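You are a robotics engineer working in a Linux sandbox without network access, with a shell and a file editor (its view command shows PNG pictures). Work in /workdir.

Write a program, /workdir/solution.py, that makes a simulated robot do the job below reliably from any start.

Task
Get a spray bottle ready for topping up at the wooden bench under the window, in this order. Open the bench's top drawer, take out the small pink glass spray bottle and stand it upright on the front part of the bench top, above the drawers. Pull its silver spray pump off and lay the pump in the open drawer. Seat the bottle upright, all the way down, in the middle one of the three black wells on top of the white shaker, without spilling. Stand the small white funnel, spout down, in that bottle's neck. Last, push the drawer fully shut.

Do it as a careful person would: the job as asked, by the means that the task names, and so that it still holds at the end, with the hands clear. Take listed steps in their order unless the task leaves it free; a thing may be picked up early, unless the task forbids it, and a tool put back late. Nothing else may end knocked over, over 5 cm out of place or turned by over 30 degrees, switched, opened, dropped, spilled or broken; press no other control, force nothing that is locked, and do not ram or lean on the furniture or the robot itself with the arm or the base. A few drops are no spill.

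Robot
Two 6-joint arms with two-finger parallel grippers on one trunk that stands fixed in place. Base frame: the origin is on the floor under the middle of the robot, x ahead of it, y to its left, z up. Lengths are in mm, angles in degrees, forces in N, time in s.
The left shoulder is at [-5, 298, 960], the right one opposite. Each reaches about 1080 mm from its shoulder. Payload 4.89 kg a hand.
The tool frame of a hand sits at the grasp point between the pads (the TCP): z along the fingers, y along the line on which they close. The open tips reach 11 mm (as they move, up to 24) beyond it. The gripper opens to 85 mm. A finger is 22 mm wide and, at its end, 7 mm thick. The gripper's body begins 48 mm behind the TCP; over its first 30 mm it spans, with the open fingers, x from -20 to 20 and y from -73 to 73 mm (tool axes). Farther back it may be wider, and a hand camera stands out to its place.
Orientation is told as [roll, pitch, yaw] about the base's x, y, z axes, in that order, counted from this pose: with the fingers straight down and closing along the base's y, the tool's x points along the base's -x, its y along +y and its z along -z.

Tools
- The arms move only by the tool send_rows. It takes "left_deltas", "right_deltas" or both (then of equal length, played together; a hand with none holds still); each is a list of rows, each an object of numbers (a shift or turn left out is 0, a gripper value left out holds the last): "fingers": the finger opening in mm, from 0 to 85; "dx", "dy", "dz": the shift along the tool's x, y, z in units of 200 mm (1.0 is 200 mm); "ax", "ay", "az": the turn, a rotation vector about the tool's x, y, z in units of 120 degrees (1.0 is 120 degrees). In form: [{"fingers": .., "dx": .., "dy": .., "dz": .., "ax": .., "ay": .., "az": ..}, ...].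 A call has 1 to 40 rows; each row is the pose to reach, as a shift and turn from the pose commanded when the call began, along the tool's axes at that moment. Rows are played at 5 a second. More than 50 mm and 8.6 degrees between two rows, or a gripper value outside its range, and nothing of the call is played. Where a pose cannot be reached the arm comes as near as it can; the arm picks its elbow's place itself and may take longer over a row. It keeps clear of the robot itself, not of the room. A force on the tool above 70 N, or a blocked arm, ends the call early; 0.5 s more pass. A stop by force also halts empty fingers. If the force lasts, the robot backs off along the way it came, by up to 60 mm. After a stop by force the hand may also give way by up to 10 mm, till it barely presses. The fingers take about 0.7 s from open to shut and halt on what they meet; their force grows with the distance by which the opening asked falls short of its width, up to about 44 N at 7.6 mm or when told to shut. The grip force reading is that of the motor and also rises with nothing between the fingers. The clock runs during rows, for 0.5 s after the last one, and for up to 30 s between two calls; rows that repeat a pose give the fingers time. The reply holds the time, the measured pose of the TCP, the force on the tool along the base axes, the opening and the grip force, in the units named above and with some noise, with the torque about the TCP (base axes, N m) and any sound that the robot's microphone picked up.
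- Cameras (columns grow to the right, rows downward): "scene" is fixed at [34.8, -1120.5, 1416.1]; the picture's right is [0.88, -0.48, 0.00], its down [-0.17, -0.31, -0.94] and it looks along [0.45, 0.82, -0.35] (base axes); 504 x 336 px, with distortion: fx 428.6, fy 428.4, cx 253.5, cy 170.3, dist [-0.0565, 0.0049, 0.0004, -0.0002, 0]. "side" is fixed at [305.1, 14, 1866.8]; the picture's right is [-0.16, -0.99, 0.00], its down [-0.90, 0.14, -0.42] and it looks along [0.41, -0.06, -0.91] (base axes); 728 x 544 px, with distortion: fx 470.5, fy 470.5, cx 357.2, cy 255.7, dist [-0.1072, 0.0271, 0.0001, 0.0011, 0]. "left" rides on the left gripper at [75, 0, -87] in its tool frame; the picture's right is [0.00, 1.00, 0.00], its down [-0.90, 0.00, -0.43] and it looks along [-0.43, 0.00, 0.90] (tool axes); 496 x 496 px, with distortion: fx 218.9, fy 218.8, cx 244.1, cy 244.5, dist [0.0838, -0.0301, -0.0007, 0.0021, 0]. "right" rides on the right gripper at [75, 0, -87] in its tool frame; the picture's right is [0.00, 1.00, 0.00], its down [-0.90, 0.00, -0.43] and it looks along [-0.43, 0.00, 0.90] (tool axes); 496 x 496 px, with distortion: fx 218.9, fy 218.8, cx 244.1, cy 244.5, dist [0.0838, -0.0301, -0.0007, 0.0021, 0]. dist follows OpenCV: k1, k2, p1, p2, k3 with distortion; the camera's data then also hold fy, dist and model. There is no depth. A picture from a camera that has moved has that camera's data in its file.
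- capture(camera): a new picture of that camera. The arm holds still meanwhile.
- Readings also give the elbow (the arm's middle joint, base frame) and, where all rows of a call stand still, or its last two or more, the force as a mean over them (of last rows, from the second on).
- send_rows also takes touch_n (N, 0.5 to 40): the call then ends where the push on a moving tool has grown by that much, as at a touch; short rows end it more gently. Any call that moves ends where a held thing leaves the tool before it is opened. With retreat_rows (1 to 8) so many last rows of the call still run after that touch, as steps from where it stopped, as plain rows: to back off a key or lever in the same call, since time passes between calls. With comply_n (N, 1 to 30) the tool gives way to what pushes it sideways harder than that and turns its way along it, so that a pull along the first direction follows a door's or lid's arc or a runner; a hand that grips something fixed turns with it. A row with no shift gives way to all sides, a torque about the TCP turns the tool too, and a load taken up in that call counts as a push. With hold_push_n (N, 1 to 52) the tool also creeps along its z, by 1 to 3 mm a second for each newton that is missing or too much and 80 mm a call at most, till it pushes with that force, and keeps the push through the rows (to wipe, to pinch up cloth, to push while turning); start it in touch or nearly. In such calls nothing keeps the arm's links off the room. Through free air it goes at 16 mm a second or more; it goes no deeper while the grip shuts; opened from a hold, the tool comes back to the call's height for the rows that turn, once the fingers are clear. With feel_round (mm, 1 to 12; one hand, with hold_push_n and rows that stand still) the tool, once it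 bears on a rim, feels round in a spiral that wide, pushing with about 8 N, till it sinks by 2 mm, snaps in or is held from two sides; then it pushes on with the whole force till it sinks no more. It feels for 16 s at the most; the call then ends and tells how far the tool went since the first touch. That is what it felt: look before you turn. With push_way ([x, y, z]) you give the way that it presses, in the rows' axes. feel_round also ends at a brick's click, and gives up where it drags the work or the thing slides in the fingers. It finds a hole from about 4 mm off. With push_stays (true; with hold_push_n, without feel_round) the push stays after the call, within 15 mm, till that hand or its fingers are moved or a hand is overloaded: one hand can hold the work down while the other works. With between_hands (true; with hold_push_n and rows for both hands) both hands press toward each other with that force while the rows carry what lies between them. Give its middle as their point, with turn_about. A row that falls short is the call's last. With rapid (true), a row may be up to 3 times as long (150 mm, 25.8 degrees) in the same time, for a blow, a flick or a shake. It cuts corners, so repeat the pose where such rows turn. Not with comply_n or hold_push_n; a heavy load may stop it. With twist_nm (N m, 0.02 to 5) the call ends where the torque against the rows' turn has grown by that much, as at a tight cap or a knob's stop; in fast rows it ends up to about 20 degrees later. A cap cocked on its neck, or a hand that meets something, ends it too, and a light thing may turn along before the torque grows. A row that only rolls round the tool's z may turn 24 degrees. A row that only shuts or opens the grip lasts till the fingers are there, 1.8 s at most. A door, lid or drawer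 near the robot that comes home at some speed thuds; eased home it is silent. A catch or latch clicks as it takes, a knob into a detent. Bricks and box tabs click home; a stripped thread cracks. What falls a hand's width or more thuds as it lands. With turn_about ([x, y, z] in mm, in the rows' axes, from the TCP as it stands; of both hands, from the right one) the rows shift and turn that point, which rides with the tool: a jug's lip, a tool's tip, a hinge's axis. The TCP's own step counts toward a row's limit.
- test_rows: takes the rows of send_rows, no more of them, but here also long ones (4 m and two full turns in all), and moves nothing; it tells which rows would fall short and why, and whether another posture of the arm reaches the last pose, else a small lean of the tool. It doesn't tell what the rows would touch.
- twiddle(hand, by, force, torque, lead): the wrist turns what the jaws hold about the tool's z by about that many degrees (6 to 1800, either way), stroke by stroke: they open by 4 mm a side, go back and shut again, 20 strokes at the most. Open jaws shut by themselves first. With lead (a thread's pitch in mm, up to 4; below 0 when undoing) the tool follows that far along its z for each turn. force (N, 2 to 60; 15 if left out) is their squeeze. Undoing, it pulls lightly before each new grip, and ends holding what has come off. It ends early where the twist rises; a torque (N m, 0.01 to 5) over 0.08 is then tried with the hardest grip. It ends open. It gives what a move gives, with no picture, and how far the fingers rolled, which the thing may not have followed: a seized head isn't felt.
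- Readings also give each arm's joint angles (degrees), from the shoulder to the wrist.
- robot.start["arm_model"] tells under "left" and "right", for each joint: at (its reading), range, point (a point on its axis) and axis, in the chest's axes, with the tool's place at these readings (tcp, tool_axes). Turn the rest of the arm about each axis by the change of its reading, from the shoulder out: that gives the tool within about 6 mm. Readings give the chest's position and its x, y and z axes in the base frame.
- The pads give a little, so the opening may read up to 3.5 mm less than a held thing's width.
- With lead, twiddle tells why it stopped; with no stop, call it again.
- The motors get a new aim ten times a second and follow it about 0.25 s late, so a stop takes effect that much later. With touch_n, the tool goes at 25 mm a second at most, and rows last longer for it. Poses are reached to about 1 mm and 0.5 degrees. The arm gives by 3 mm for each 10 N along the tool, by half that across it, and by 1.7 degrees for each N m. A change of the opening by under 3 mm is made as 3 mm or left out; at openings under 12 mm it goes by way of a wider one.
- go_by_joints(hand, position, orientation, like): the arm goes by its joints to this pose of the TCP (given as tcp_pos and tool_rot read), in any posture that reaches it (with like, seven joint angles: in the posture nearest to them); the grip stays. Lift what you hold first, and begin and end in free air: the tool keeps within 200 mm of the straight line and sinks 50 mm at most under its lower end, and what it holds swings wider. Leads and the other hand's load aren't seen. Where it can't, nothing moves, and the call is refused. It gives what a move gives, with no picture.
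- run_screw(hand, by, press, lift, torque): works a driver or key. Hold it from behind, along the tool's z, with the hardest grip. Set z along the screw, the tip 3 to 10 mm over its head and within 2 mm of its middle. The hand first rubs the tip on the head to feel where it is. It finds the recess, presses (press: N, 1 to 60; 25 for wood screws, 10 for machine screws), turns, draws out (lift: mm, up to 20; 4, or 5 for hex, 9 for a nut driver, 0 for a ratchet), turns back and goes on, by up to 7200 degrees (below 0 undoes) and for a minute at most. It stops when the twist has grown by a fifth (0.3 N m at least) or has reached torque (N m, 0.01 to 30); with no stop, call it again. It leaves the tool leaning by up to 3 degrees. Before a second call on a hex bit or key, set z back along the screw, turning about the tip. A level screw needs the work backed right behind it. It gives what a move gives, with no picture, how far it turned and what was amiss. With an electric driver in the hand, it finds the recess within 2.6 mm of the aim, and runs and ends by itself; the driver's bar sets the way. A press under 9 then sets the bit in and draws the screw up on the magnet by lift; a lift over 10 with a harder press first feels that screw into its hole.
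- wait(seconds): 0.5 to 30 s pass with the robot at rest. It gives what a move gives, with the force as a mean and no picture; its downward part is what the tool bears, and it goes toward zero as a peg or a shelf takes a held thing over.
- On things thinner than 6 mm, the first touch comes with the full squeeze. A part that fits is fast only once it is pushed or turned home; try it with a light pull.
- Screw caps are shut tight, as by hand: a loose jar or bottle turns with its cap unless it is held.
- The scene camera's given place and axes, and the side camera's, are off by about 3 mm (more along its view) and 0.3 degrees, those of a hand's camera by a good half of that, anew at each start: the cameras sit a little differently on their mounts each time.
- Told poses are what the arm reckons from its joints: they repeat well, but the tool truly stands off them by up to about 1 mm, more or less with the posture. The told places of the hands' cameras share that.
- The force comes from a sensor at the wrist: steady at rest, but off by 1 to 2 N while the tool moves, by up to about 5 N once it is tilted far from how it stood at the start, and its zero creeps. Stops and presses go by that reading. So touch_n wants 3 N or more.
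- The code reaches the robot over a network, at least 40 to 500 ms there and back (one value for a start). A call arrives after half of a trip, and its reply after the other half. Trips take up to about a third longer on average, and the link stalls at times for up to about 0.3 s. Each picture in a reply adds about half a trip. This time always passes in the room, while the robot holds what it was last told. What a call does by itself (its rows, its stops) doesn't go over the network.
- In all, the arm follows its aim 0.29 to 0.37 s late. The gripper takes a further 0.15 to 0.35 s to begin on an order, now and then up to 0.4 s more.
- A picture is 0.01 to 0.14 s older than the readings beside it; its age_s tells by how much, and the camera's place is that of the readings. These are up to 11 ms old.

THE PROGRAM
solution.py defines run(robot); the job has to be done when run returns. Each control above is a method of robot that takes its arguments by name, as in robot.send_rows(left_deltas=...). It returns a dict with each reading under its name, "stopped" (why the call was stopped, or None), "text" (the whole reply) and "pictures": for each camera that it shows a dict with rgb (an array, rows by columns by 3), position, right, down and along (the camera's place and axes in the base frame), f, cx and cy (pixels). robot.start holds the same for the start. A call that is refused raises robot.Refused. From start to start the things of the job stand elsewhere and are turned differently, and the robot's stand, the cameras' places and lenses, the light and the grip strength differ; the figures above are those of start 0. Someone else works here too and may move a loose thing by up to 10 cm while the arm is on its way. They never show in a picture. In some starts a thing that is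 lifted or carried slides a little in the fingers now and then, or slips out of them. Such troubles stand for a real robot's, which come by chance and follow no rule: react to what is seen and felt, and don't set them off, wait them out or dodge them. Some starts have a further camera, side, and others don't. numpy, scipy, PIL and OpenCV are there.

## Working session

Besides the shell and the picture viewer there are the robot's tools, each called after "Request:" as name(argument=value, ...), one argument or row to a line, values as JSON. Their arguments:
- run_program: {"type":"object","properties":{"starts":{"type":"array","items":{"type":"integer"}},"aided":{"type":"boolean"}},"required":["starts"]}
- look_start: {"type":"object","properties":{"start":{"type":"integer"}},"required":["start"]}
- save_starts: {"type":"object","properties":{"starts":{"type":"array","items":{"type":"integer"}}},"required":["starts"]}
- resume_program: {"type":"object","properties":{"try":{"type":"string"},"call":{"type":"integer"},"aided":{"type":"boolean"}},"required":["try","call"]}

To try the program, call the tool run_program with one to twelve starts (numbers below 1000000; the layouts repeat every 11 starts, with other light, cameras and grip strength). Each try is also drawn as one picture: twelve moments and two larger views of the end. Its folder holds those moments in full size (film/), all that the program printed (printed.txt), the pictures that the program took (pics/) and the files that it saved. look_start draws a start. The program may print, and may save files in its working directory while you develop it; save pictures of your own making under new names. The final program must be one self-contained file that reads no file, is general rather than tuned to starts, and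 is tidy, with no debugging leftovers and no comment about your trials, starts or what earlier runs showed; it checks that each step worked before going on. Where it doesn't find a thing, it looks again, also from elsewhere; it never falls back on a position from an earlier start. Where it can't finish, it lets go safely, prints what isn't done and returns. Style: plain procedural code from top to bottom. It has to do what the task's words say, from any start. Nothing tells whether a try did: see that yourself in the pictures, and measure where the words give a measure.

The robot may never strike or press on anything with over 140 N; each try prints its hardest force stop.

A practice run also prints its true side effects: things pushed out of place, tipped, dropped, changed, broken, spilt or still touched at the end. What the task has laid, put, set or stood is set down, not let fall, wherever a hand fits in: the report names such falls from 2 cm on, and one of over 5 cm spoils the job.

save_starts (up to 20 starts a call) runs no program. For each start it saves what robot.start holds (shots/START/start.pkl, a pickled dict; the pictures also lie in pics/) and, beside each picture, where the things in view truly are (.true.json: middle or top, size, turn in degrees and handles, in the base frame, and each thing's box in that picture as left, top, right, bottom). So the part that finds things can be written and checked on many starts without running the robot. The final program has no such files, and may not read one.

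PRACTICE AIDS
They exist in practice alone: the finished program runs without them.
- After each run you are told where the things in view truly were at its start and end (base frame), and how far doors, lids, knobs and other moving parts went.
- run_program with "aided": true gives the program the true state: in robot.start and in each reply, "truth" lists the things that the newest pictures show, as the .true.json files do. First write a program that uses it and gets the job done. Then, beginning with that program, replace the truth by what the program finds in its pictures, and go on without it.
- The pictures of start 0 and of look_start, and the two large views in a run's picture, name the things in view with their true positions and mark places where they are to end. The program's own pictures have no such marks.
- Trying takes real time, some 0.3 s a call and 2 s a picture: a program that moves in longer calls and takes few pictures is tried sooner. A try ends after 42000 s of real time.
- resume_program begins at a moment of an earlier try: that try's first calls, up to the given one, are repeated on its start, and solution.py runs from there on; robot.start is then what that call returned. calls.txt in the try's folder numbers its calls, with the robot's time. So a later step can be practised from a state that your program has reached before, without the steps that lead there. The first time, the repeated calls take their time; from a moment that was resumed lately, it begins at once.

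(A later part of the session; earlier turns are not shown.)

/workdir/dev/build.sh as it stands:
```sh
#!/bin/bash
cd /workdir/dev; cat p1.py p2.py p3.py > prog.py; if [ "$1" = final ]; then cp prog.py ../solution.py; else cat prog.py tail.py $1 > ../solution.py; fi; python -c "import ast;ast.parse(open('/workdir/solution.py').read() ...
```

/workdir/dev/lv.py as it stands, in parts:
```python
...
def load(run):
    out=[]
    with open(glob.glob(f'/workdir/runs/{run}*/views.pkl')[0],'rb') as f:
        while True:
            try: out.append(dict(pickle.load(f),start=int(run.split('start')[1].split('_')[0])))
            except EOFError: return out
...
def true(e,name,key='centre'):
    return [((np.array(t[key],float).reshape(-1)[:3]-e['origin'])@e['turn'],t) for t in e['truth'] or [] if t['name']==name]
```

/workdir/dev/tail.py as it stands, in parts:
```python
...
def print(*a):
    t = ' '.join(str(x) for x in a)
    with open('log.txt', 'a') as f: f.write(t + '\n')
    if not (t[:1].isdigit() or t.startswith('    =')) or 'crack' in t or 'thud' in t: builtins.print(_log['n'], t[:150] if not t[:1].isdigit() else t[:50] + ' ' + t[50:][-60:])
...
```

```bash
cd /workdir/dev && sed -n 331,800p p3.py; cat tail.py
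```

```text
        views = [look_from(robot, "right", (130, y, 1200), aim(0, 70), 85)]
        poses = lattice(np.arange(150, 430, 4), around(y, 220, 4), RACK_TOP, around(0, 10, 10))
        found, value = best_fit(lambda poses: rack_score(views, poses), poses, (2, 2, 0, 2))
        if value > 0.45:
            views.append(look_from(robot, "right", found[:3] + (-70, 0, 130), aim(0, 65)))
            found, value = refine(lambda poses: rack_score(views, poses), found, (2, 2, 0, 1))
            go(robot, "right", (90, found[1], 1150), aim(0, 70))
            if value > 0.45:
                return np.r_[found[:2], WELL_FLOOR]
    raise Trouble("the shaker's wells are not seen")


def watch_well(robot):
    """Bring the left hand's camera to where it sees the middle well from the side."""
    axes = aim(-42, 32)
    place = state["well"] + BOTTLE_HEIGHT * UP - 225 * way(-58, 24) - axes @ CAMERA_IN_TOOL
    go(robot, "left", place + (-60, 40, 30), axes, 20)
    go(robot, "left", place, axes)


def stop_watching(robot):
    go_by(robot, "left", (-60, 40, 30))
    park(robot, "left")


def well_views(robot):
    """Two close views of the middle well from the right hand, which then parks."""
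    views = [look_from(robot, "right", state["well"] + 165 * UP - 55 * way(heading), aim(heading, 50), 70)
             for heading in (35, -20)]
    park(robot, "right")
    return views


def bottle_seated(robot):
    """Whether the bottle is seen standing on the floor of the middle well; notes just where."""
    well = state["well"]
    foot, value = standing(open_bottle_score, well_views(robot), [around(middle, 10.5, 1.5) for middle in well])
    seated = value > 0.22 and np.all(np.abs(foot - well) < (8, 8, 5))
    if seated:
        state["bottle"] = np.r_[foot[:2], WELL_FLOOR]
    return seated


def seat_bottle(robot):
    if "well" not in state:
        state["well"] = find_well(robot)
    elif bottle_seated(robot):
        return
    over_well = np.r_[state["well"][:2], RACK_TOP + 22]
    take_from_side(robot, open_bottle_score, bottle_at_front(robot, open_bottle_score), 10, 54)
    watch_well(robot)
    lift_bottle(robot, over_well[2])
    bring(robot, "right", over_well, UP, step=GENTLY)
    foot, axis, value = held(open_bottle_score, [look(robot, hand) for hand in HANDS], "right")
    check(value > 0.2, "the bottle is not seen in the right hand")
    if length(foot - over_well) > 4:
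        note_load("right", foot, axis)
        bring(robot, "right", over_well, UP, step=GENTLY)
    set_down(robot, "right", WELL_FLOOR)
    go_by(robot, "right", 10 * UP - 60 * pose("right")[1][:, 2], step=12)
    stop_watching(robot)
    check(bottle_seated(robot), "the bottle is not seen seated in the middle well")


# ---------------------------------------------------------------- the pump

def pump_spot(views):
    """Place and axes of the left tool that leave the pump and the fingers most room between the drawer's caps."""
    caps, values = peaks(lambda foot: round_edges(views, CAP, foot), lattice(*surface("drawer")), 7)
    gaps = KDTree(caps[values > 0.4 * np.median(values[:10]), :2])
    discs = [(-5, 0, 14), (11, 0, 8)] + [(-along, 0, 3) for along in range(17, 72, 9)]  # x, y, radius
    discs += [(along, side * across, 10) for along, across in ((-10, 20), (6, 21), (14, 25)) for side in (-1, 1)]
    discs = np.array(discs, float)
    poses = lattice(np.arange(drawer_front(), -60, 4), around(20, 130, 4), DRAWER_FLOOR + 26, range(60, 111, 10))
    poses = poses.reshape(-1, 4)
    middles = placed(discs * (1, 1, 0), poses)[..., :2]
    to_caps = (gaps.query(middles)[0] - 12.5 - discs[:, 2]).min(-1)
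    to_walls = np.minimum(DRAWER_HALF_WIDTH - np.abs(middles[..., 1]), middles[..., 0] - drawer_front()).min(-1)
    axes = aim(poses[:, 3], LYING_GRIPS["pump"][1])
    on_the_way = [hand_room("left", poses[:, :3] + up * UP, axes, GRIPS["pump"][2]) - 8 for up in range(0, 160, 25)]
    room = np.min([to_caps, to_walls - 15, *on_the_way], axis=0)
    best = room.argmax()
    check(room[best] > 2, "no free place for the pump is seen in the drawer")
    return poses[best, :3], axes[best]


def pull_pump(robot, foot):
    """The right hand holds the bottle low down while the left one pulls the pump up by its collar."""
    take_from_side(robot, closed_bottle_score, foot, 35, 24)
    axes = aim(-90, 35)
    place = foot + 77 * UP - 11 * axes[:, 2]
    go(robot, "left", place - 70 * axes[:, 2] + 60 * UP, axes, GRIPS["pump's collar"][2])
    go(robot, "left", place - 45 * axes[:, 2], axes)
    go(robot, "left", place, axes, step=8, touch_n=10)
    note_load("left", foot, UP)
    take(robot, "left", "pump's collar")
    for height, step in ((20, 2), (85, GENTLY)):
        go(robot, "left", place + height * UP, step=step)
        check(not lost("right"), "the bottle came up with the pump")
    state["loads"]["left"] = "pump"
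    go(robot, "left", (-80, 150, place[2] + 80), step=25)
    set_down(robot, "right", BENCH_TOP)
    back_off(robot, "right", 70)
    park(robot, "right")


def lay_pump(robot, place, axes):
    rise(robot, "left", 1020)
    go(robot, "left", (-110, 100, 1020), aim(0, 90))
    go(robot, "left", place + 220 * UP, axes)
    go(robot, "left", place + 40 * UP, step=20, touch_n=10)
    check(lower(robot, "left", place[2], 12) < 12, "the pump did not come down on the drawer's floor")
    release(robot, "left")
    go_by(robot, "left", 60 * UP, step=12)
    go_by(robot, "left", 160 * UP)


def move_pump(robot):
    """Bring the pump into the drawer: from the bottle or, if it has slipped, from wherever it lies."""
    if not state["loads"]["left"]:
        state["pump spot"] = pump_spot(survey(robot, "right", surface("drawer")))
        foot = bottle_at_front(robot, bottle_score)
        views = [look(robot, "right")]
        if closed_bottle_score(views, foot[None]) > open_bottle_score(views, foot[None]):
            pull_pump(robot, foot)
        else:
            park(robot, "right")
            point, axis = find(robot, "left", "pump", pump_score, ("drawer", "bench middle", "bench left"))
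            if point[2] > BENCH_TOP:
                take_lying(robot, "left", "pump", "pump", pump_score, point, axis)
    if state["loads"]["left"]:
        lay_pump(robot, *state["pump spot"])
        find(robot, "left", "pump", pump_score, ["drawer"])
    park(robot, "left")


# ---------------------------------------------------------------- the funnel

def tab_way(views, mouth):
    """Which way the tab on the rim of the standing funnel points."""
    poses = lattice(*mouth, range(0, 360, 4)).reshape(-1, 4)
    inner, outer = [placed([(x, side * y, 1) for x in (27, 30) for side in (-1, 1)], poses) for y in (1.5, 9)]
    return way(poses[colour_match(views, "white", lambda eye: (inner, outer, 1)).argmax(), 3])


def wall_grip(mouth, axis, side):
    """The pose in which the right hand pinches the funnel's wall on this side, which keeps it round."""
    side = tool_axes(axis, side)[:, 0]
    cos, sin = np.cos(np.radians(FUNNEL_SLANT)), np.sin(np.radians(FUNNEL_SLANT))
    inward, outward = cos * axis - sin * side, sin * axis + cos * side
    return mouth + FUNNEL_RADIUS * side - 14 * inward - 1.3 * outward, tool_axes(inward, np.cross(side, axis))


def take_standing_funnel(robot, mouth):
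    """Take the funnel by its spout, with its tab away from where the other hand will take hold."""
    mouth = hover(robot, "left", "funnel", funnel_score, mouth,
                  lambda point: (point + 135 * UP, aim(0, 85), GRIPS["funnel's spout"][2]))
    views = [look(robot, "left")]
    tab = tab_way(views, mouth)
    choices = [aim(heading, 72) for heading in (0, -30, 30, -60, 55, -90, 90) if way(heading) @ tab > -0.6]
    place, axes = roomiest("left", "funnel's spout", [(mouth + 41 * UP - 14 * axes[:, 2], axes) for axes in choices])
    views.append(look_from(robot, "left", place - 46 * axes[:, 2], axes))
    found, value = standing(funnel_score, views[1:], near(mouth, 30))
    check(value > 0.45 and length(found - mouth) < 8, "the funnel is no longer where it was seen")
    found = standing(funnel_score, views, near(mouth, 6))[0]
    go(robot, "left", place + found - mouth, axes, step=8, touch_n=8)
    take(robot, "left", "funnel's spout")
    note_load("left", found, UP)
    rise(robot, "left", max(1020, mouth[2] + 125))


def hand_over(robot):
    """The left hand holds the funnel level by its spout, and the right one takes it by its wall."""
    along_fingers = state["in hand"]["left"][1][2] < -0.5
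    giving, level = aim(90, 155) if along_fingers else tool_axes(way(0, 8), way(90)), way(90, -7)
    go(robot, "left", (75, 260, max(1030, pose("left")[0][2])), aim(0, 90))
    bring(robot, "left", MEETING + (0, 20, 30), level, giving)
    bring(robot, "left", MEETING, level)
    go(robot, "right", MEETING + (-30, -130, 150), tool_axes(way(90, 60), way(180)), GRIPS["funnel's wall"][2])
    go(robot, "right", MEETING + (0, -75, 60), tool_axes(way(90, 28), way(180)))
    mouth, axis, value = held(funnel_score, [look(robot, hand) for hand in HANDS], "left")
    check(value > 0.4, "the funnel is not seen in the left hand")
    note_load("left", mouth, axis)
    place, axes = wall_grip(mouth, axis, UP)
    go(robot, "right", place - 25 * axes[:, 2], axes)
    go(robot, "right", place, step=8)
    take(robot, "right", "funnel's wall")
    note_load("right", mouth, axis)
    release(robot, "left")
    back_off(robot, "left", 70)
    park(robot, "left")


def camera_error(view, foot):
    """How far a view's camera is off to the side, going by where it shows the mouth of the bottle."""
    sideways = tool_axes(foot + BOTTLE_HEIGHT * UP - view["origin"], UP)[:, :2].T
    shift, _ = best_fit(lambda shifts: open_bottle_score([view], foot + shifts @ sideways),
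                        lattice(around(0, 8, 1), around(0, 8, 1)), (0.5, 0.5))
    shift, value = refine(lambda shifts: mouth_score([view], foot + shifts @ sideways), shift, (0.5, 0.5))
    check(value > 0.2, "the bottle's mouth is not seen")
    return shift @ sideways


def see_spout(robot, errors):
    """See how the funnel sits in the right hand; gives where the tip of its spout is."""
    views = [look(robot, hand, hiding=()) for hand in HANDS]
    views = [dict(view, origin=view["origin"] - error) for view, error in zip(views, errors)]
    mouth, axis, value = held(hanging_funnel_score, views, "right")
    check(value > 0.25, "the funnel is not seen in the right hand")
    note_load("right", mouth, axis)
    return mouth + FUNNEL_LENGTH * axis


def dip_spout(robot, nudge):
    """Aim the spout at the neck and dip it in; gives how deep it went, or None if it caught on the rim."""
    neck = state["bottle"] + BOTTLE_HEIGHT * UP
    errors = [camera_error(look(robot, hand), state["bottle"]) for hand in HANDS]
    see_spout(robot, errors)
    bring(robot, "right", neck + (FUNNEL_LENGTH + SPOUT_CLEAR) * UP, -UP, step=12)
    miss = see_spout(robot, errors) - neck
    if length(miss[:2]) > 3:
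        return None
    level = pose("right")[0] - miss + nudge
    go(robot, "right", level + 8 * UP, step=GENTLY)
    move(robot, "right", np.r_[pose("right")[0][:2], level[2] - 7], step=8, touch_n=4)
    miss = see_spout(robot, errors) - neck
    if length(miss[:2]) < 7 and miss[2] < -3.5:
        return level[2] - pose("right")[0][2]
    go(robot, "right", level + SPOUT_CLEAR * UP, step=GENTLY)
    return None


def insert_funnel(robot):
    """Guide the spout into the neck, which is barely wider, with both hands' cameras looking on."""
    over_neck = state["bottle"] + (BOTTLE_HEIGHT + FUNNEL_LENGTH + SPOUT_CLEAR) * UP
    rise(robot, "right", min(pose("right")[0][2] + 60, over_neck[2] + 25))
    bring(robot, "right", over_neck + (-150, 0, 9), -UP, tool_axes(way(25, 90 - FUNNEL_SLANT), way(-65)), step=25)
    watch_well(robot)
    bring(robot, "right", over_neck, -UP, step=20)
    for nudge in (0, 0, *(0.9 * way([0, 120, 240]))):
        depth = dip_spout(robot, nudge)
        if depth:
            break
    check(depth, "the spout does not go into the neck")
    seated = pose("right")[0] - (SPOUT_IN_NECK - depth) * UP
    move(robot, "right", seated, step=3, touch_n=4)
    check(pose("right")[0][2] < seated[2] + 5, "the spout did not go all the way into the neck")
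    release(robot, "right")
    back_off(robot, "right", 45)
    stop_watching(robot)


def funnel_in_neck(robot):
    """Whether the funnel is seen standing in the bottle's neck, where it may lean a little."""
    views, neck, above = well_views(robot), state["bottle"] + BOTTLE_HEIGHT * UP, FUNNEL_LENGTH - SPOUT_IN_NECK

    def score(shifts):
        axis = unit(np.c_[shifts[:, 3:], np.full(len(shifts), -above)])
        return round_edges(views, CONE, neck + shifts[:, :3] - above * axis, axis)

    shifts, value = best_fit(score, lattice(*[around(0, reach, 1.5) for reach in (7.5, 7.5, 3, 6, 6)]), [1] * 5)
    return value > 0.48 and length(shifts[:2]) < 12 and abs(shifts[2]) < 6 and length(shifts[3:]) < 8


def place_funnel(robot):
    if not any(state["loads"].values()):
        if "funnel taken" in state and funnel_in_neck(robot):
            return
        mouth, axis = find(robot, "left", "funnel", funnel_score, ("bench left", "bench middle", "drawer", "shaker"))
        if axis[2] > 0.9:
            take_standing_funnel(robot, mouth)
        elif mouth[1] > 260:
            take_lying(robot, "left", "funnel", "funnel's spout", funnel_score, mouth, axis)
        else:
            park(robot, "left")
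            take_lying(robot, "right", "funnel", "funnel's wall", funnel_score, mouth, axis)
    if state["loads"]["left"]:
        hand_over(robot)
    state["funnel taken"] = True
    insert_funnel(robot)
    check(funnel_in_neck(robot), "the funnel is not seen standing in the neck")


# ---------------------------------------------------------------- the job

def recover(robot):
    """After a mishap: put the bottle down, keep hold of the pump or funnel, and park the empty hands."""
    loads = state["loads"]
    if loads["right"] == "bottle" and lost("right") and opening("right") > 10:  # it may hang by its neck or pump
        loads["right"] = None
        lower(robot, "right", (DRAWER_FLOOR if pose("right")[0][0] < 0 else BENCH_TOP) + 70)
        loads["right"] = "bottle"
    for hand in HANDS:
        if lost(hand) or loads[hand] == "handle":
            release(robot, hand)
    for hand in HANDS:
        if loads[hand] == "bottle" and abs(load_pose(hand)[0][2] - BENCH_TOP) > 5:
            stand_at_front(robot)
        elif loads[hand] in ("bottle", "pump's collar"):
            set_down(robot, hand, BENCH_TOP)
        place, axes = pose(hand)
        if not loads[hand] and length(place - in_bench_frame(PARKING[hand])) > 20:
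            move(robot, hand, place - 60 * axes[:, 2] + 5 * UP, step=15)
            park(robot, hand)


def put_aside(robot, hand):
    """Lay whatever a hand still holds on the free front part of the bench."""
    rise(robot, hand, 1150)
    move(robot, hand, (60, 190, 1150))
    move(robot, hand, (60, 190, BENCH_TOP + 100), touch_n=6)
    lower(robot, hand, BENCH_TOP + 25, 5)
    release(robot, hand)
    park(robot, hand)


def let_go(robot):
    for hand in HANDS:
        try:
            recover(robot)
            if state["loads"][hand]:
                put_aside(robot, hand)
        except Trouble as trouble:
            print(f"While letting go: {trouble}.")


def carry_out(robot, job, step):
    """Do a step of the job, starting it anew after each mishap; gives whether it is done."""
    for attempt in range(ATTEMPTS):
        try:
            if attempt:
                recover(robot)
            step(robot)
            return True
        except Trouble as trouble:
            print(f"While trying to {job}: {trouble}.")
    return False


def run(robot):
    state.update(readings=dict(robot.start), mounts={}, loads=dict.fromkeys(HANDS))
    state["in hand"] = {}
    steps = [("find the drawer", find_bench), ("open the drawer", open_drawer),
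             ("stand the bottle on the bench", stand_bottle), ("lay the pump in the drawer", move_pump),
             ("seat the bottle in the shaker", seat_bottle), ("stand the funnel in the bottle", place_funnel),
             ("shut the drawer", shut_drawer)]
    for number, (job, step) in enumerate(steps):
        if not carry_out(robot, job, step):
            let_go(robot)
            print("Not done: " + "; ".join(job for job, _ in steps[number:]) + ".")
            return
    print("The bottle is ready for topping up.")


# ---- dev logging
import sys, pickle, time
np.set_printoptions(precision=1, suppress=True, linewidth=200)
_log = {'n': 0, 'pics': 0}; HOOKS = []; PRESET = {}; SKIP = []; STOP = []
import builtins
def print(*a):
    t = ' '.join(str(x) for x in a)
    with open('log.txt', 'a') as f: f.write(t + '\n')
    if not (t[:1].isdigit() or t.startswith('    =')) or 'crack' in t or 'thud' in t: builtins.print(_log['n'], t[:150] if not t[:1].isdigit() else t[:50] + ' ' + t[50:][-60:])
def _who(k=2):
    f = sys._getframe(k); names = []
    while f and f.f_code.co_name != 'run':
        if f.f_code.co_name not in ('<lambda>', '<listcomp>', '<genexpr>', 'send', 'move', 'go', 'go_by', 'look', 'look_from', '_fit', '_wrap', 'bring', 'grip', '_carry', 'carry_out'): names.append(f.f_code.co_name)
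        f = f.f_back
    return '<'.join(names[:3])
def _truth(r):
    out = []
    for t in r.get('truth', []):
        if t['name'] in ('funnel', 'spray pump', 'spray flacon'):
            c = in_bench_frame(t['centre'])
            if min(length(c[:2] - p) for p in ((60, -120), (129, -173), (60, 550), (39, 687))) > 14 or t['name'] == 'funnel': out.append(f"{t['name'][-6:]} {c} y{t['yaw']} t{t['tilt']}")
        elif 'handles' in t and 'top closure' in t['name'] and 'handle' in _who(3): out.append(f"handle {in_bench_frame(t['handles'][0])} now {t['now']}")
        elif 'well' in t['name'] and 'well' in _who(3): out.append(f"well {in_bench_frame(t['top'])}")
    return ' | '.join(out)
def _gap(r):
    old = state['readings']; state['readings'] = dict(old, **r)
    (a, ra), (b, rb) = [hand_balls(h, pose(h)[0][None], pose(h)[1], opening(h)) for h in HANDS]
    state['readings'] = old
    g = (length(a[0][:, None] - b[0][None]) - ra[:, None] - rb[None]).min()
    return f" GAP {g:.0f}" if g < 25 else ''
class _Proxy:
    def __init__(s, robot): s.r = robot; s.start = robot.start; s.Refused = robot.Refused
    def __getattr__(s, k): return getattr(s.r, k)
    def send_rows(s, **kw):
        for hook in HOOKS: hook(s.r, kw)
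        r = s.r.send_rows(**kw); _log['n'] += 1; h = 'left' if 'left_deltas' in kw else 'right'; o = 'right' if h == 'left' else 'left'
        x = [l[:200] for l in r['text'].split('\n') if l and not l.startswith(('left_', 'right_', 'chest', 't:')) and 'joints allow' not in l]
        print(f"{_log['n']} {_who()} {h[0]} t{r['t']} {in_bench_frame(r[h + '_tcp_pos'])} F{np.array(r[h + '_wrist_force'])} w{r[h + '_gripper_width']}/{r[h + '_gripper_force']}"
              + (f" other F{np.array(r[o + '_wrist_force'])} w{r[o + '_gripper_width']}/{r[o + '_gripper_force']}" if r[o + '_gripper_width'] < 80 else '') + (f" >> {x}" if x else '') + _gap(r))
        return r
    def capture(s, camera):
        r = s.r.capture(camera=camera); _log['n'] += 1
        print(f"{_log['n']} {_who()} PIC {camera} {_truth(r)}")
        pic = dict(r['pictures'][camera]); pic['rgb'] = cv2.imencode('.png', np.ascontiguousarray(pic['rgb']))[1]
        with open('views.pkl', 'ab') as f:
            pickle.dump(dict(n=_log['n'], who=_who(), cam=camera, pic=pic, truth=r.get('truth'), mounts=state['mounts'], origin=state['origin'], turn=state['turn'],
                             hands=[(*pose(h), opening(h)) for h in ('left', 'right')]), f)
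        return r
def _wrap(name, fmt):
    inner = globals()[name]
    def _fit(*a, **k):
        t = time.time(); r = inner(*a, **k)
        if not (name in ('refine', 'best_fit') and sys._getframe(1).f_code.co_name in ('<genexpr>', 'held', 'lying')): print(f"    = {name} {_who()} {fmt(r)} ({time.time() - t:.1f}s)")
        return r
    globals()[name] = _fit
for _n in ('best_fit', 'refine'): _wrap(_n, lambda r: f"{r[0]} score {r[1]:.2f}")
for _n in ('held', 'lying'): _wrap(_n, lambda r: f"{r[0]} axis {np.round(r[1], 3).tolist()} score {r[2]:.2f}")
_wrap('pump_spot', lambda r: f'{r[0]} {heading_of(r[1][:, 1]) - 90:.0f}'); _wrap('tab_way', str)
_co = carry_out
def _carry(robot, job, step):
    if PRESET: state.update(PRESET); PRESET.clear()
    if step.__name__ in SKIP: return True
    ok = _co(robot, job, step)
    with open('state_' + step.__name__ + '.pkl', 'wb') as f: pickle.dump(dict({k: v for k, v in state.items() if k != 'readings'}, n=_log['n']), f)
    if step.__name__ in STOP: SKIP.extend(['open_drawer', 'stand_bottle', 'move_pump', 'seat_bottle', 'place_funnel', 'shut_drawer'])
    return ok
carry_out = _carry
_run = run
def run(robot): _run(_Proxy(robot))
```

```bash
cd /workdir/dev && ./build.sh && wc -l ../solution.py && cat seg.sh key.sh
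```

```text
1377 ../solution.py
#!/bin/bash
# seg.sh RUN from to [width]
awk -v a=$2 -v b=$3 '$1+0>0{p=($1>=a&&$1<=b)} p' /workdir/runs/$1*/log.txt | sed -E 's/<[a-z_<]+//; s/ \([0-9.]+s\)//; s/ t[0-9]+\.[0-9]//; s/ +/ /g; s/flacon \[[^|]*\| //; s/well \[[^|]*\| //; s/stopped in row [0-9]+ \([a-z]+ hand\): the force on the tool changed.*/TOUCH/' | cut -c1-${4:-170}
#!/bin/bash
# key.sh RUN pattern
for f in /workdir/runs/$1*/log.txt; do echo "== $(basename $(dirname $f))"; grep -E "$2" $f | sed -E 's/<[a-z_<]+//; s/ t[0-9]+\.[0-9]//; s/ \([0-9.]+s\)//; s/ +/ /g; s/stopped in row [0-9]+ \([a-z]+ hand\): the force on the tool changed.*/TOUCH/' | cut -c1-${3:-170}; done
```

Request:
run_program(
  starts=[7,16,20,21],
  aided=true,
)

```text
start 7: the program ran to its end; ended at 527 s after 198 calls; force stops 0; side effects: none; picture: runs/032_start7/film.png
truly, at the start (base frame, mm): top closure drawer middle [793.0, -250.0, 756.0], slid to 0.0 (shut 0.0, open 354.0); bottling bench front top [660.0, -120.0, 900.0], turned -90.0 degrees; shaker middle well top [870.0, -160.0, 984.0], turned -90.0 degrees; funnel middle [622.0, 142.0, 926.0], turned 54.0 degrees; spray flacon middle [640.0, -370.0, 937.0], turned -180.0 degrees
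truly, at the end (base frame, mm): top closure drawer middle [793.0, -250.0, 756.0], slid to 0.0 (shut 0.0, open 354.0); spray flacon middle [869.0, -160.0, 1021.0], turned -171.0 degrees; bottling bench front top [660.0, -120.0, 900.0], turned -90.0 degrees; shaker middle well top [870.0, -160.0, 984.0], turned -90.0 degrees; funnel middle [873.0, -162.0, 1062.0], turned -28.0 degrees; spray flacon middle [640.0, 300.0, 937.0], turned -180.0 degrees; spray pump middle [619.0, 437.0, 919.0], turned -90.0 degrees; laser engraver door middle [719.0, -641.0, 1039.0], turned to 0.0 degrees (shut 0.0, open 110.0); spray flacon middle [640.0, -370.0, 937.0], turned -180.0 degrees; laser engraver start button middle [706.0, -815.0, 1050.0], slid to -0.0 (shut 0.0, open 3.0); piston filler lever middle [844.0, 236.0, 1209.0], turned to -0.0 degrees (shut 0.0, open 65.0); air rinser valve plate middle [770.0, 400.0, 982.0], slid to -0.0 (shut 0.0, open 5.0)
truly, parts that move: top closure drawer slides from 0 (shut) to 354 (open) mm: 0 at the start, 0 to 299 on the way, 0 at the end; laser engraver door turns from 0 (shut) to 110 (open) degrees: 0 at the start, 0 to 0 on the way, 0 at the end; laser engraver start button slides from 0 (shut) to 3 (open) mm: -0 at the start, -0 to -0 on the way, -0 at the end; shaker speed dial turns from 0 (shut) to 180 (open) degrees: 0 at the start, 0 to 0 on the way, 0 at the end; shaker tray slides from 0 (shut) to 12 (open) mm: 0 at the start, 0 to 0.1 on the way, 0.1 at the end; middle closure drawer slides from 0 (shut) to 354 (open) mm: 0 at the start, 0 to 0 on the way, 0 at the end; piston filler lever turns from 0 (shut) to 65 (open) degrees: -0 at the start, -0 to -0 on the way, -0 at the end; air rinser valve plate slides from 0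 (shut) to 5 (open) mm: -0 at the start, -0 to -0 on the way, -0 at the end
198 The bottle is ready for topping up.

start 16: the program ran to its end; ended at 535 s after 199 calls; force stops 0; side effects: none; picture: runs/032_start16/film.png
truly, at the start (base frame, mm): top closure drawer middle [843.0, -150.0, 756.0], slid to 0.0 (shut 0.0, open 354.0); bottling bench front top [710.0, -20.0, 900.0], turned -90.0 degrees; shaker middle well top [920.0, -60.0, 984.0], turned -90.0 degrees; funnel middle [721.0, 247.0, 926.0], turned 7.0 degrees; spray flacon middle [690.0, -270.0, 937.0], turned -180.0 degrees; laser engraver door middle [769.0, -541.0, 1039.0], turned to 0.0 degrees (shut 0.0, open 110.0); spray pump middle [759.0, -322.0, 919.0], turned -90.0 degrees
truly, at the end (base frame, mm): top closure drawer middle [843.0, -150.0, 756.0], slid to 0.0 (shut 0.0, open 354.0); spray flacon middle [920.0, -59.0, 1021.0], turned -167.0 degrees; bottling bench front top [710.0, -20.0, 900.0], turned -90.0 degrees; shaker middle well top [920.0, -60.0, 984.0], turned -90.0 degrees; funnel middle [924.0, -58.0, 1061.0], turned 15.0 degrees; spray flacon middle [690.0, 400.0, 937.0], turned -180.0 degrees; laser engraver door middle [769.0, -541.0, 1039.0], turned to 0.0 degrees (shut 0.0, open 110.0); laser engraver start button middle [756.0, -715.0, 1050.0], slid to -0.0 (shut 0.0, open 3.0)
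truly, parts that move: top closure drawer slides from 0 (shut) to 354 (open) mm: 0 at the start, 0 to 339 on the way, 0 at the end; laser engraver door turns from 0 (shut) to 110 (open) degrees: 0 at the start, 0 to 0 on the way, 0 at the end; laser engraver start button slides from 0 (shut) to 3 (open) mm: -0 at the start, -0 to -0 on the way, -0 at the end; shaker speed dial turns from 0 (shut) to 180 (open) degrees: 0 at the start, 0 to 0 on the way, 0 at the end; shaker tray slides from 0 (shut) to 12 (open) mm: 0 at the start, -0.2 to 0 on the way, -0.2 at the end; middle closure drawer slides from 0 (shut) to 354 (open) mm: 0 at the start, 0 to 0 on the way, 0 at the end; piston filler dose dial turns from 0 (shut) to 180 (open) degrees: 90 at the start, 90 to 90 on the way, 90 at the end; piston filler lever turns from 0 (shut) to 65 (open) degrees: -0 at the start, -0 to -0 on the way, -0 at the end
199 The bottle is ready for topping up.

start 20: the program ran to its end; ended at 527 s after 186 calls; force stops 0; side effects: none; picture: runs/032_start20/film.png
truly, at the start (base frame, mm): top closure drawer middle [893.0, -250.0, 756.0], slid to 0.0 (shut 0.0, open 354.0); bottling bench front top [760.0, -120.0, 900.0], turned -90.0 degrees; shaker middle well top [970.0, -160.0, 984.0], turned -90.0 degrees; funnel middle [725.0, 148.0, 926.0], turned 41.0 degrees
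truly, at the end (base frame, mm): top closure drawer middle [893.0, -250.0, 756.0], slid to 0.0 (shut 0.0, open 354.0); spray flacon middle [968.0, -161.0, 1021.0], turned -180.0 degrees; bottling bench front top [760.0, -120.0, 900.0], turned -90.0 degrees; shaker middle well top [970.0, -160.0, 984.0], turned -90.0 degrees; funnel middle [972.0, -162.0, 1062.0], turned -18.0 degrees; spray flacon middle [740.0, 300.0, 937.0], turned 180.0 degrees; spray pump middle [719.0, 437.0, 919.0], turned -90.0 degrees
truly, parts that move: top closure drawer slides from 0 (shut) to 354 (open) mm: 0 at the start, 0 to 336.7 on the way, 0 at the end; shaker speed dial turns from 0 (shut) to 180 (open) degrees: 0 at the start, 0 to 0 on the way, 0 at the end; shaker tray slides from 0 (shut) to 12 (open) mm: 0 at the start, 0 to 0 on the way, -0 at the end; middle closure drawer slides from 0 (shut) to 354 (open) mm: 0 at the start, 0 to 0 on the way, 0 at the end; laser engraver door turns from 0 (shut) to 110 (open) degrees: 0 at the start, 0 to 0 on the way, 0 at the end; piston filler dose dial turns from 0 (shut) to 180 (open) degrees: 90 at the start, 90 to 90 on the way, 90 at the end; piston filler lever turns from 0 (shut) to 65 (open) degrees: -0 at the start, -0 to -0 on the way, -0 at the end; air rinser valve plate slides from 0 (shut) to 5 (open) mm: -0 at the start, -0 to -0 on the way, -0 at the end
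186 The bottle is ready for topping up.

start 21: the program ran to its end; ended at 522 s after 186 calls; force stops 0; side effects: none; picture: runs/032_start21/film.png
truly, at the start (base frame, mm): top closure drawer middle [843.0, -200.0, 756.0], slid to 0.0 (shut 0.0, open 354.0); bottling bench front top [710.0, -70.0, 900.0], turned -90.0 degrees; shaker middle well top [920.0, -110.0, 984.0], turned -90.0 degrees; funnel middle [659.0, 119.0, 926.0], turned -40.0 degrees; spray flacon middle [690.0, -320.0, 937.0], turned -180.0 degrees
truly, at the end (base frame, mm): top closure drawer middle [843.0, -200.0, 756.0], slid to 0.0 (shut 0.0, open 354.0); spray flacon middle [919.0, -111.0, 1021.0], turned -170.0 degrees; bottling bench front top [710.0, -70.0, 900.0], turned -90.0 degrees; shaker middle well top [920.0, -110.0, 984.0], turned -90.0 degrees; funnel middle [921.0, -107.0, 1062.0], turned 67.0 degrees; spray flacon middle [690.0, 350.0, 937.0], turned -180.0 degrees; laser engraver door middle [769.0, -591.0, 1039.0], turned to 0.0 degrees (shut 0.0, open 110.0); spray pump middle [669.0, 487.0, 919.0], turned -90.0 degrees
truly, parts that move: top closure drawer slides from 0 (shut) to 354 (open) mm: 0 at the start, 0 to 336 on the way, 0 at the end; laser engraver door turns from 0 (shut) to 110 (open) degrees: 0 at the start, 0 to 0 on the way, 0 at the end; shaker speed dial turns from 0 (shut) to 180 (open) degrees: 0 at the start, 0 to 0 on the way, 0 at the end; shaker tray slides from 0 (shut) to 12 (open) mm: 0 at the start, 0 to 0 on the way, 0 at the end; middle closure drawer slides from 0 (shut) to 354 (open) mm: 0 at the start, 0 to 0 on the way, 0 at the end; piston filler dose dial turns from 0 (shut) to 180 (open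) degrees: 90 at the start, 90 to 90 on the way, 90 at the end; piston filler lever turns from 0 (shut) to 65 (open) degrees: -0 at the start, -0 to -0 on the way, -0 at the end; air rinser valve plate slides from 0 (shut) to 5 (open) mm: -0 at the start, -0 to -0 on the way, -0 at the end
186 The bottle is ready for topping up.
```

View /workdir/runs/032_start7/film.png

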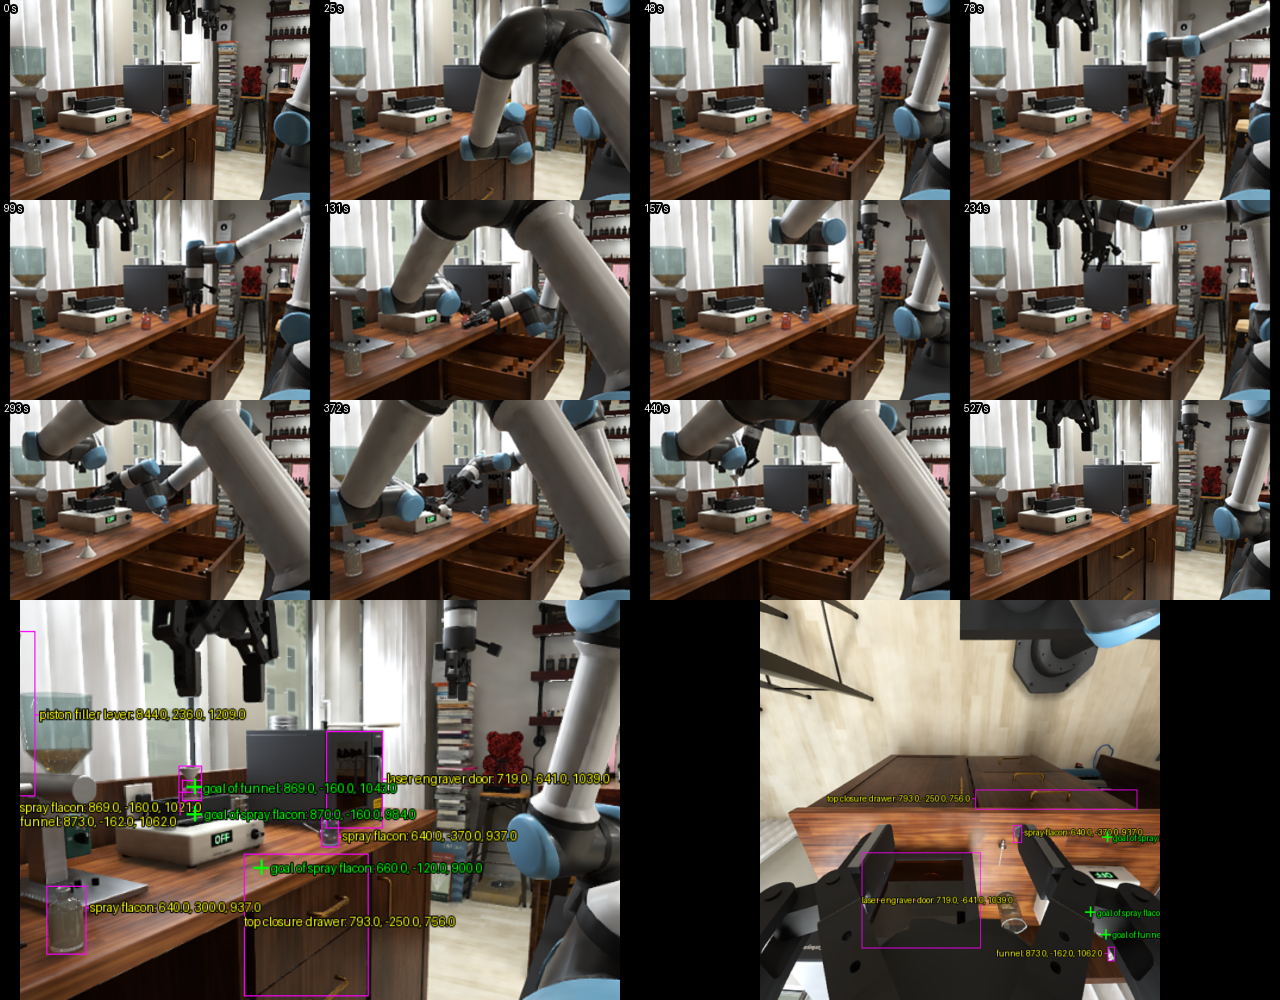

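```bash
cd /workdir/dev && ./key.sh 032 "^    = (best_fit|held|lying|refine)|GAP" 130 | cut -c1-130 | awk '/^==/{print; next} {sub(/^ *= /,""); print}' | sed -E 's/best_fit //; s/\[[^]]*\]//g; s/axis//; s/ +/ /g; s/score //' | awk '/^==/{printf "\n%s\n",$0; next} {printf "%s; ", $0}'
```

```text
== 032_start16
set_camera 0.79; set_camera 0.79; find_bench 0.67; see_handle 0.69; see_handle 0.70; see_handle 0.74; standing 0.47; standing 0.43; standing 0.44; standing 0.44; standing 0.34; 60 pull_pump l F w40.0/0.1 other F w37.2/28.0 GAP 14; 61 take l F w23.2/27.9 other F w37.2/27.5 >> GAP 19; lying find 0.64; find_well 0.74; refine find_well 0.72; standing 0.45; standing 0.39; held seat_bottle 0.38; standing 0.39; standing 0.65; standing 0.65; standing 0.80; standing 0.72; held hand_over 0.75; camera_error 0.33; refine camera_error 0.55; camera_error 0.49; refine camera_error 0.68; held see_spout 0.51; held see_spout 0.57; held see_spout 0.47; camera_error 0.33; refine camera_error 0.53; camera_error 0.49; refine camera_error 0.66; held see_spout 0.52; held see_spout 0.55; held see_spout 0.40; funnel_in_neck 0.71; see_handle 0.73; see_handle 0.69; 
== 032_start20
set_camera 0.81; set_camera 0.79; find_bench 0.65; see_handle 0.68; see_handle 0.66; see_handle 0.71; standing 0.51; standing 0.44; standing 0.44; standing 0.43; standing 0.34; 59 pull_pump l F w40.0/0.1 other F w38.4/44.4 GAP 13; 60 take l F w23.7/44.3 other F w38.4/44.3 GAP 19; lying find 0.63; find_well 0.71; refine find_well 0.68; standing 0.44; standing 0.40; held seat_bottle 0.37; standing 0.39; standing 0.67; standing 0.66; standing 0.76; standing 0.71; held hand_over 0.74; camera_error 0.36; refine camera_error 0.56; camera_error 0.51; refine camera_error 0.66; held see_spout 0.59; held see_spout 0.56; held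 see_spout 0.41; funnel_in_neck 0.73; see_handle 0.72; see_handle 0.67; 
== 032_start21
set_camera 0.80; set_camera 0.80; find_bench 0.69; see_handle 0.71; see_handle 0.72; see_handle 0.76; standing 0.51; standing 0.46; standing 0.45; standing 0.44; standing 0.37; 59 pull_pump l F w40.0/0.2 other F w37.8/30.4 GAP 14; 60 take l F w23.0/31.2 other F w37.8/30.9 >> GAP 20; lying find 0.65; find_well 0.73; refine find_well 0.70; standing 0.45; standing 0.40; held seat_bottle 0.38; standing 0.40; standing 0.63; standing 0.67; standing 0.79; standing 0.73; held hand_over 0.74; camera_error 0.35; refine camera_error 0.56; camera_error 0.51; refine camera_error 0.67; held see_spout 0.62; held see_spout 0.66; held see_spout 0.47; funnel_in_neck 0.72; see_handle 0.76; see_handle 0.72; 
== 032_start7
set_camera 0.79; set_camera 0.81; find_bench 0.69; see_handle 0.70; see_handle 0.71; see_handle 0.75; standing 0.50; standing 0.44; standing 0.43; standing 0.43; standing 0.38; 59 pull_pump l F w40.3/0.0 other F w37.4/26.1 GAP 15; 60 take l F w23.3/25.4 other F w37.4/25.8 GAP 20; lying find 0.62; find_well 0.74; refine find_well 0.70; standing 0.43; standing 0.39; held seat_bottle 0.39; standing 0.40; standing 0.66; standing 0.61; standing 0.78; standing 0.69; held hand_over 0.75; camera_error 0.32; refine camera_error 0.46; camera_error 0.51; refine camera_error 0.70; held see_spout 0.61; held see_spout 0.57; held see_spout 0.51; camera_error 0.31; refine camera_error 0.47; camera_error 0.51; refine camera_error 0.69; held see_spout 0.51; held see_spout 0.58; held see_spout 0.42; funnel_in_neck 0.77; see_handle 0.76; see_handle 0.70; 
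```

```bash
cd /workdir && ls shots | head -30; python - <<'E'
import json,glob
f=sorted(glob.glob('/workdir/shots/7/pics/*scene*.true.json'))
print(f)
d=json.load(open(f[0]))
for t in (d if isinstance(d,list) else d.get('things',d)): print(t)
E
cd dev; ./key.sh 032_start7 "handle|drawer" 200 | head -60
```

```text
0
1
10
11
12
13
14
15
16
17
18
19
2
3
4
5
6
7
8
9
['/workdir/shots/7/pics/000_scene.true.json']
{'name': 'top closure drawer', 'centre': [793.0, -250.0, 756.0], 'handles': [[559.0, -250.0, 798.0]], 'moves': 'slides', 'axis': [-1.0, 0.0, 0.0], 'now': 0.0, 'shut_open': [0.0, 354.0], 'box': [188, 213, 292, 332]}
{'name': 'bottling bench front', 'top': [660.0, -120.0, 900.0], 'size': [600.0, 120.0], 'yaw': -90.0}
{'name': 'shaker middle well', 'top': [870.0, -160.0, 984.0], 'size': [44.0, 48.0], 'yaw': -90.0}
{'name': 'funnel', 'centre': [622.0, 142.0, 926.0], 'size': [57.0, 48.0, 52.0], 'yaw': 54.0, 'tilt': 0, 'foot_top_z': [900.0, 953.0], 'box': [111, 232, 145, 266]}
{'name': 'spray flacon', 'centre': [640.0, -370.0, 937.0], 'size': [40.0, 40.0, 74.0], 'yaw': -180.0, 'tilt': 0, 'foot_top_z': [900.0, 974.0], 'box': [253, 179, 267, 207]}
== 032_start7
11 see_handle l [-89.7 48.3 892.3] F[-1.5 1.4 0.7] w25.9/0.0
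12 see_handle PIC left handle [-21.7 2.3 798. ] now 0.0 | funnel [ 43. 394. 926.] y54.0 t0
 = best_fit see_handle [-20.8 0.7 798. 0. ] score 0.70
13 see_handle l [-91.1 48.9 891.7] F[-1.4 0.9 0.4] w25.9/0.1
14 see_handle PIC left handle [-22. 2.3 798. ] now 0.0 | funnel [ 42.7 394. 926. ] y54.0 t0
 = best_fit see_handle [-21.1 0.2 798. 0. ] score 0.71
15 take_handle l [-48.7 33.8 832.6] F[-2. 0.9 0.6] w25.9/0.1
16 take_handle l [-25.7 18.3 804. ] F[-1.2 1.7 0.6] w25.9/0.1
17 take l [-25.6 18.3 804.2] F[-0.9 1.1 0.7] w9.6/26.2
18 slide_drawer l [-324.7 19.7 804.3] F[4.8 1.3 0.8] w9.6/26.1
19 release l [-324.7 19.7 804.3] F[-0.9 1.8 -0.2] w26.3/0.1
20 back_off l [-355.4 38.7 840.4] F[-1.1 1.2 -0.5] w26.3/0.1
21 see_handle l [-389.8 49.6 891.8] F[-1.2 1.2 -0.6] w26.3/0.1
22 see_handle PIC left handle [-321. 3.6 798. ] now 299.0 | funnel [ 42.7 394. 926. ] y54.0 t0 | y pump [-135.1 -15.3 769. ] y-180.0 t0
 = best_fit see_handle [-319.5 1.6 798. 0. ] score 0.75
23 open_drawer l [-339.3 199. 1083.6] F[-0.6 1.5 -0.4] w26.3/0.0
24 park l [-178.3 532.3 1200.8] F[-0.4 -0.4 0.5] w84.7/0.0
185 see_handle l [-340.3 200.4 1083.3] F[-0.8 2.4 0.6] w84.7/0.2
186 see_handle l [-389.2 48.6 892.2] F[-1.1 1.8 0.8] w25.5/0.1
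187 see_handle PIC left handle [-321. 3.6 798. ] now 299.0 | flacon [ 288.4 90.9 1021. ] y-171.0 t0 | funnel [ 292.4 88.9 1062. ] y-28.0 t175
 = best_fit see_handle [-319.3 1.5 798. 0. ] score 0.76
188 take_handle l [-346.9 33.9 832.8] F[-2.1 1.6 0.7] w25.5/0.0
189 take_handle l [-324.1 17.5 803.7] F[-2. 2.1 0.3] w25.5/0.2
190 take l [-324.1 17.5 803.7] F[-1.5 2.1 0.7] w9.6/25.7
191 slide_drawer l [-41. 16.1 803.4] F[-8.2 1.9 1.7] w9.6/26.2
192 slide_drawer l [-24.9 16.1 803.2] F[-2. 1.7 0.8] w9.6/25.7 >> ["TOUCH
193 release l [-24. 16.6 802.4] F[-1.7 2. 0.1] w26.3/0.0
194 back_off l [-53.2 35.9 839. ] F[-0.7 2.1 0.5] w26.3/0.0
195 see_handle l [-89.3 49.5 891.7] F[-0.1 1.9 0.3] w26.3/0.1
196 see_handle PIC left handle [-22. 2.3 798. ] now 0.0 | flacon [ 288.4 90.9 1021. ] y-171.0 t0 | funnel [ 292.4 88.9 1062. ] y-28.0 t175
 = best_fit see_handle [-21.5 0.6 798. 0. ] score 0.70
197 rise l [ -89.2 49.1 1080.3] F[-1.1 1.3 0.3] w26.3/0.1
198 park l [-180.8 532. 1200.5] F[-1.1 -0.1 0.2] w85.1/0.1
```

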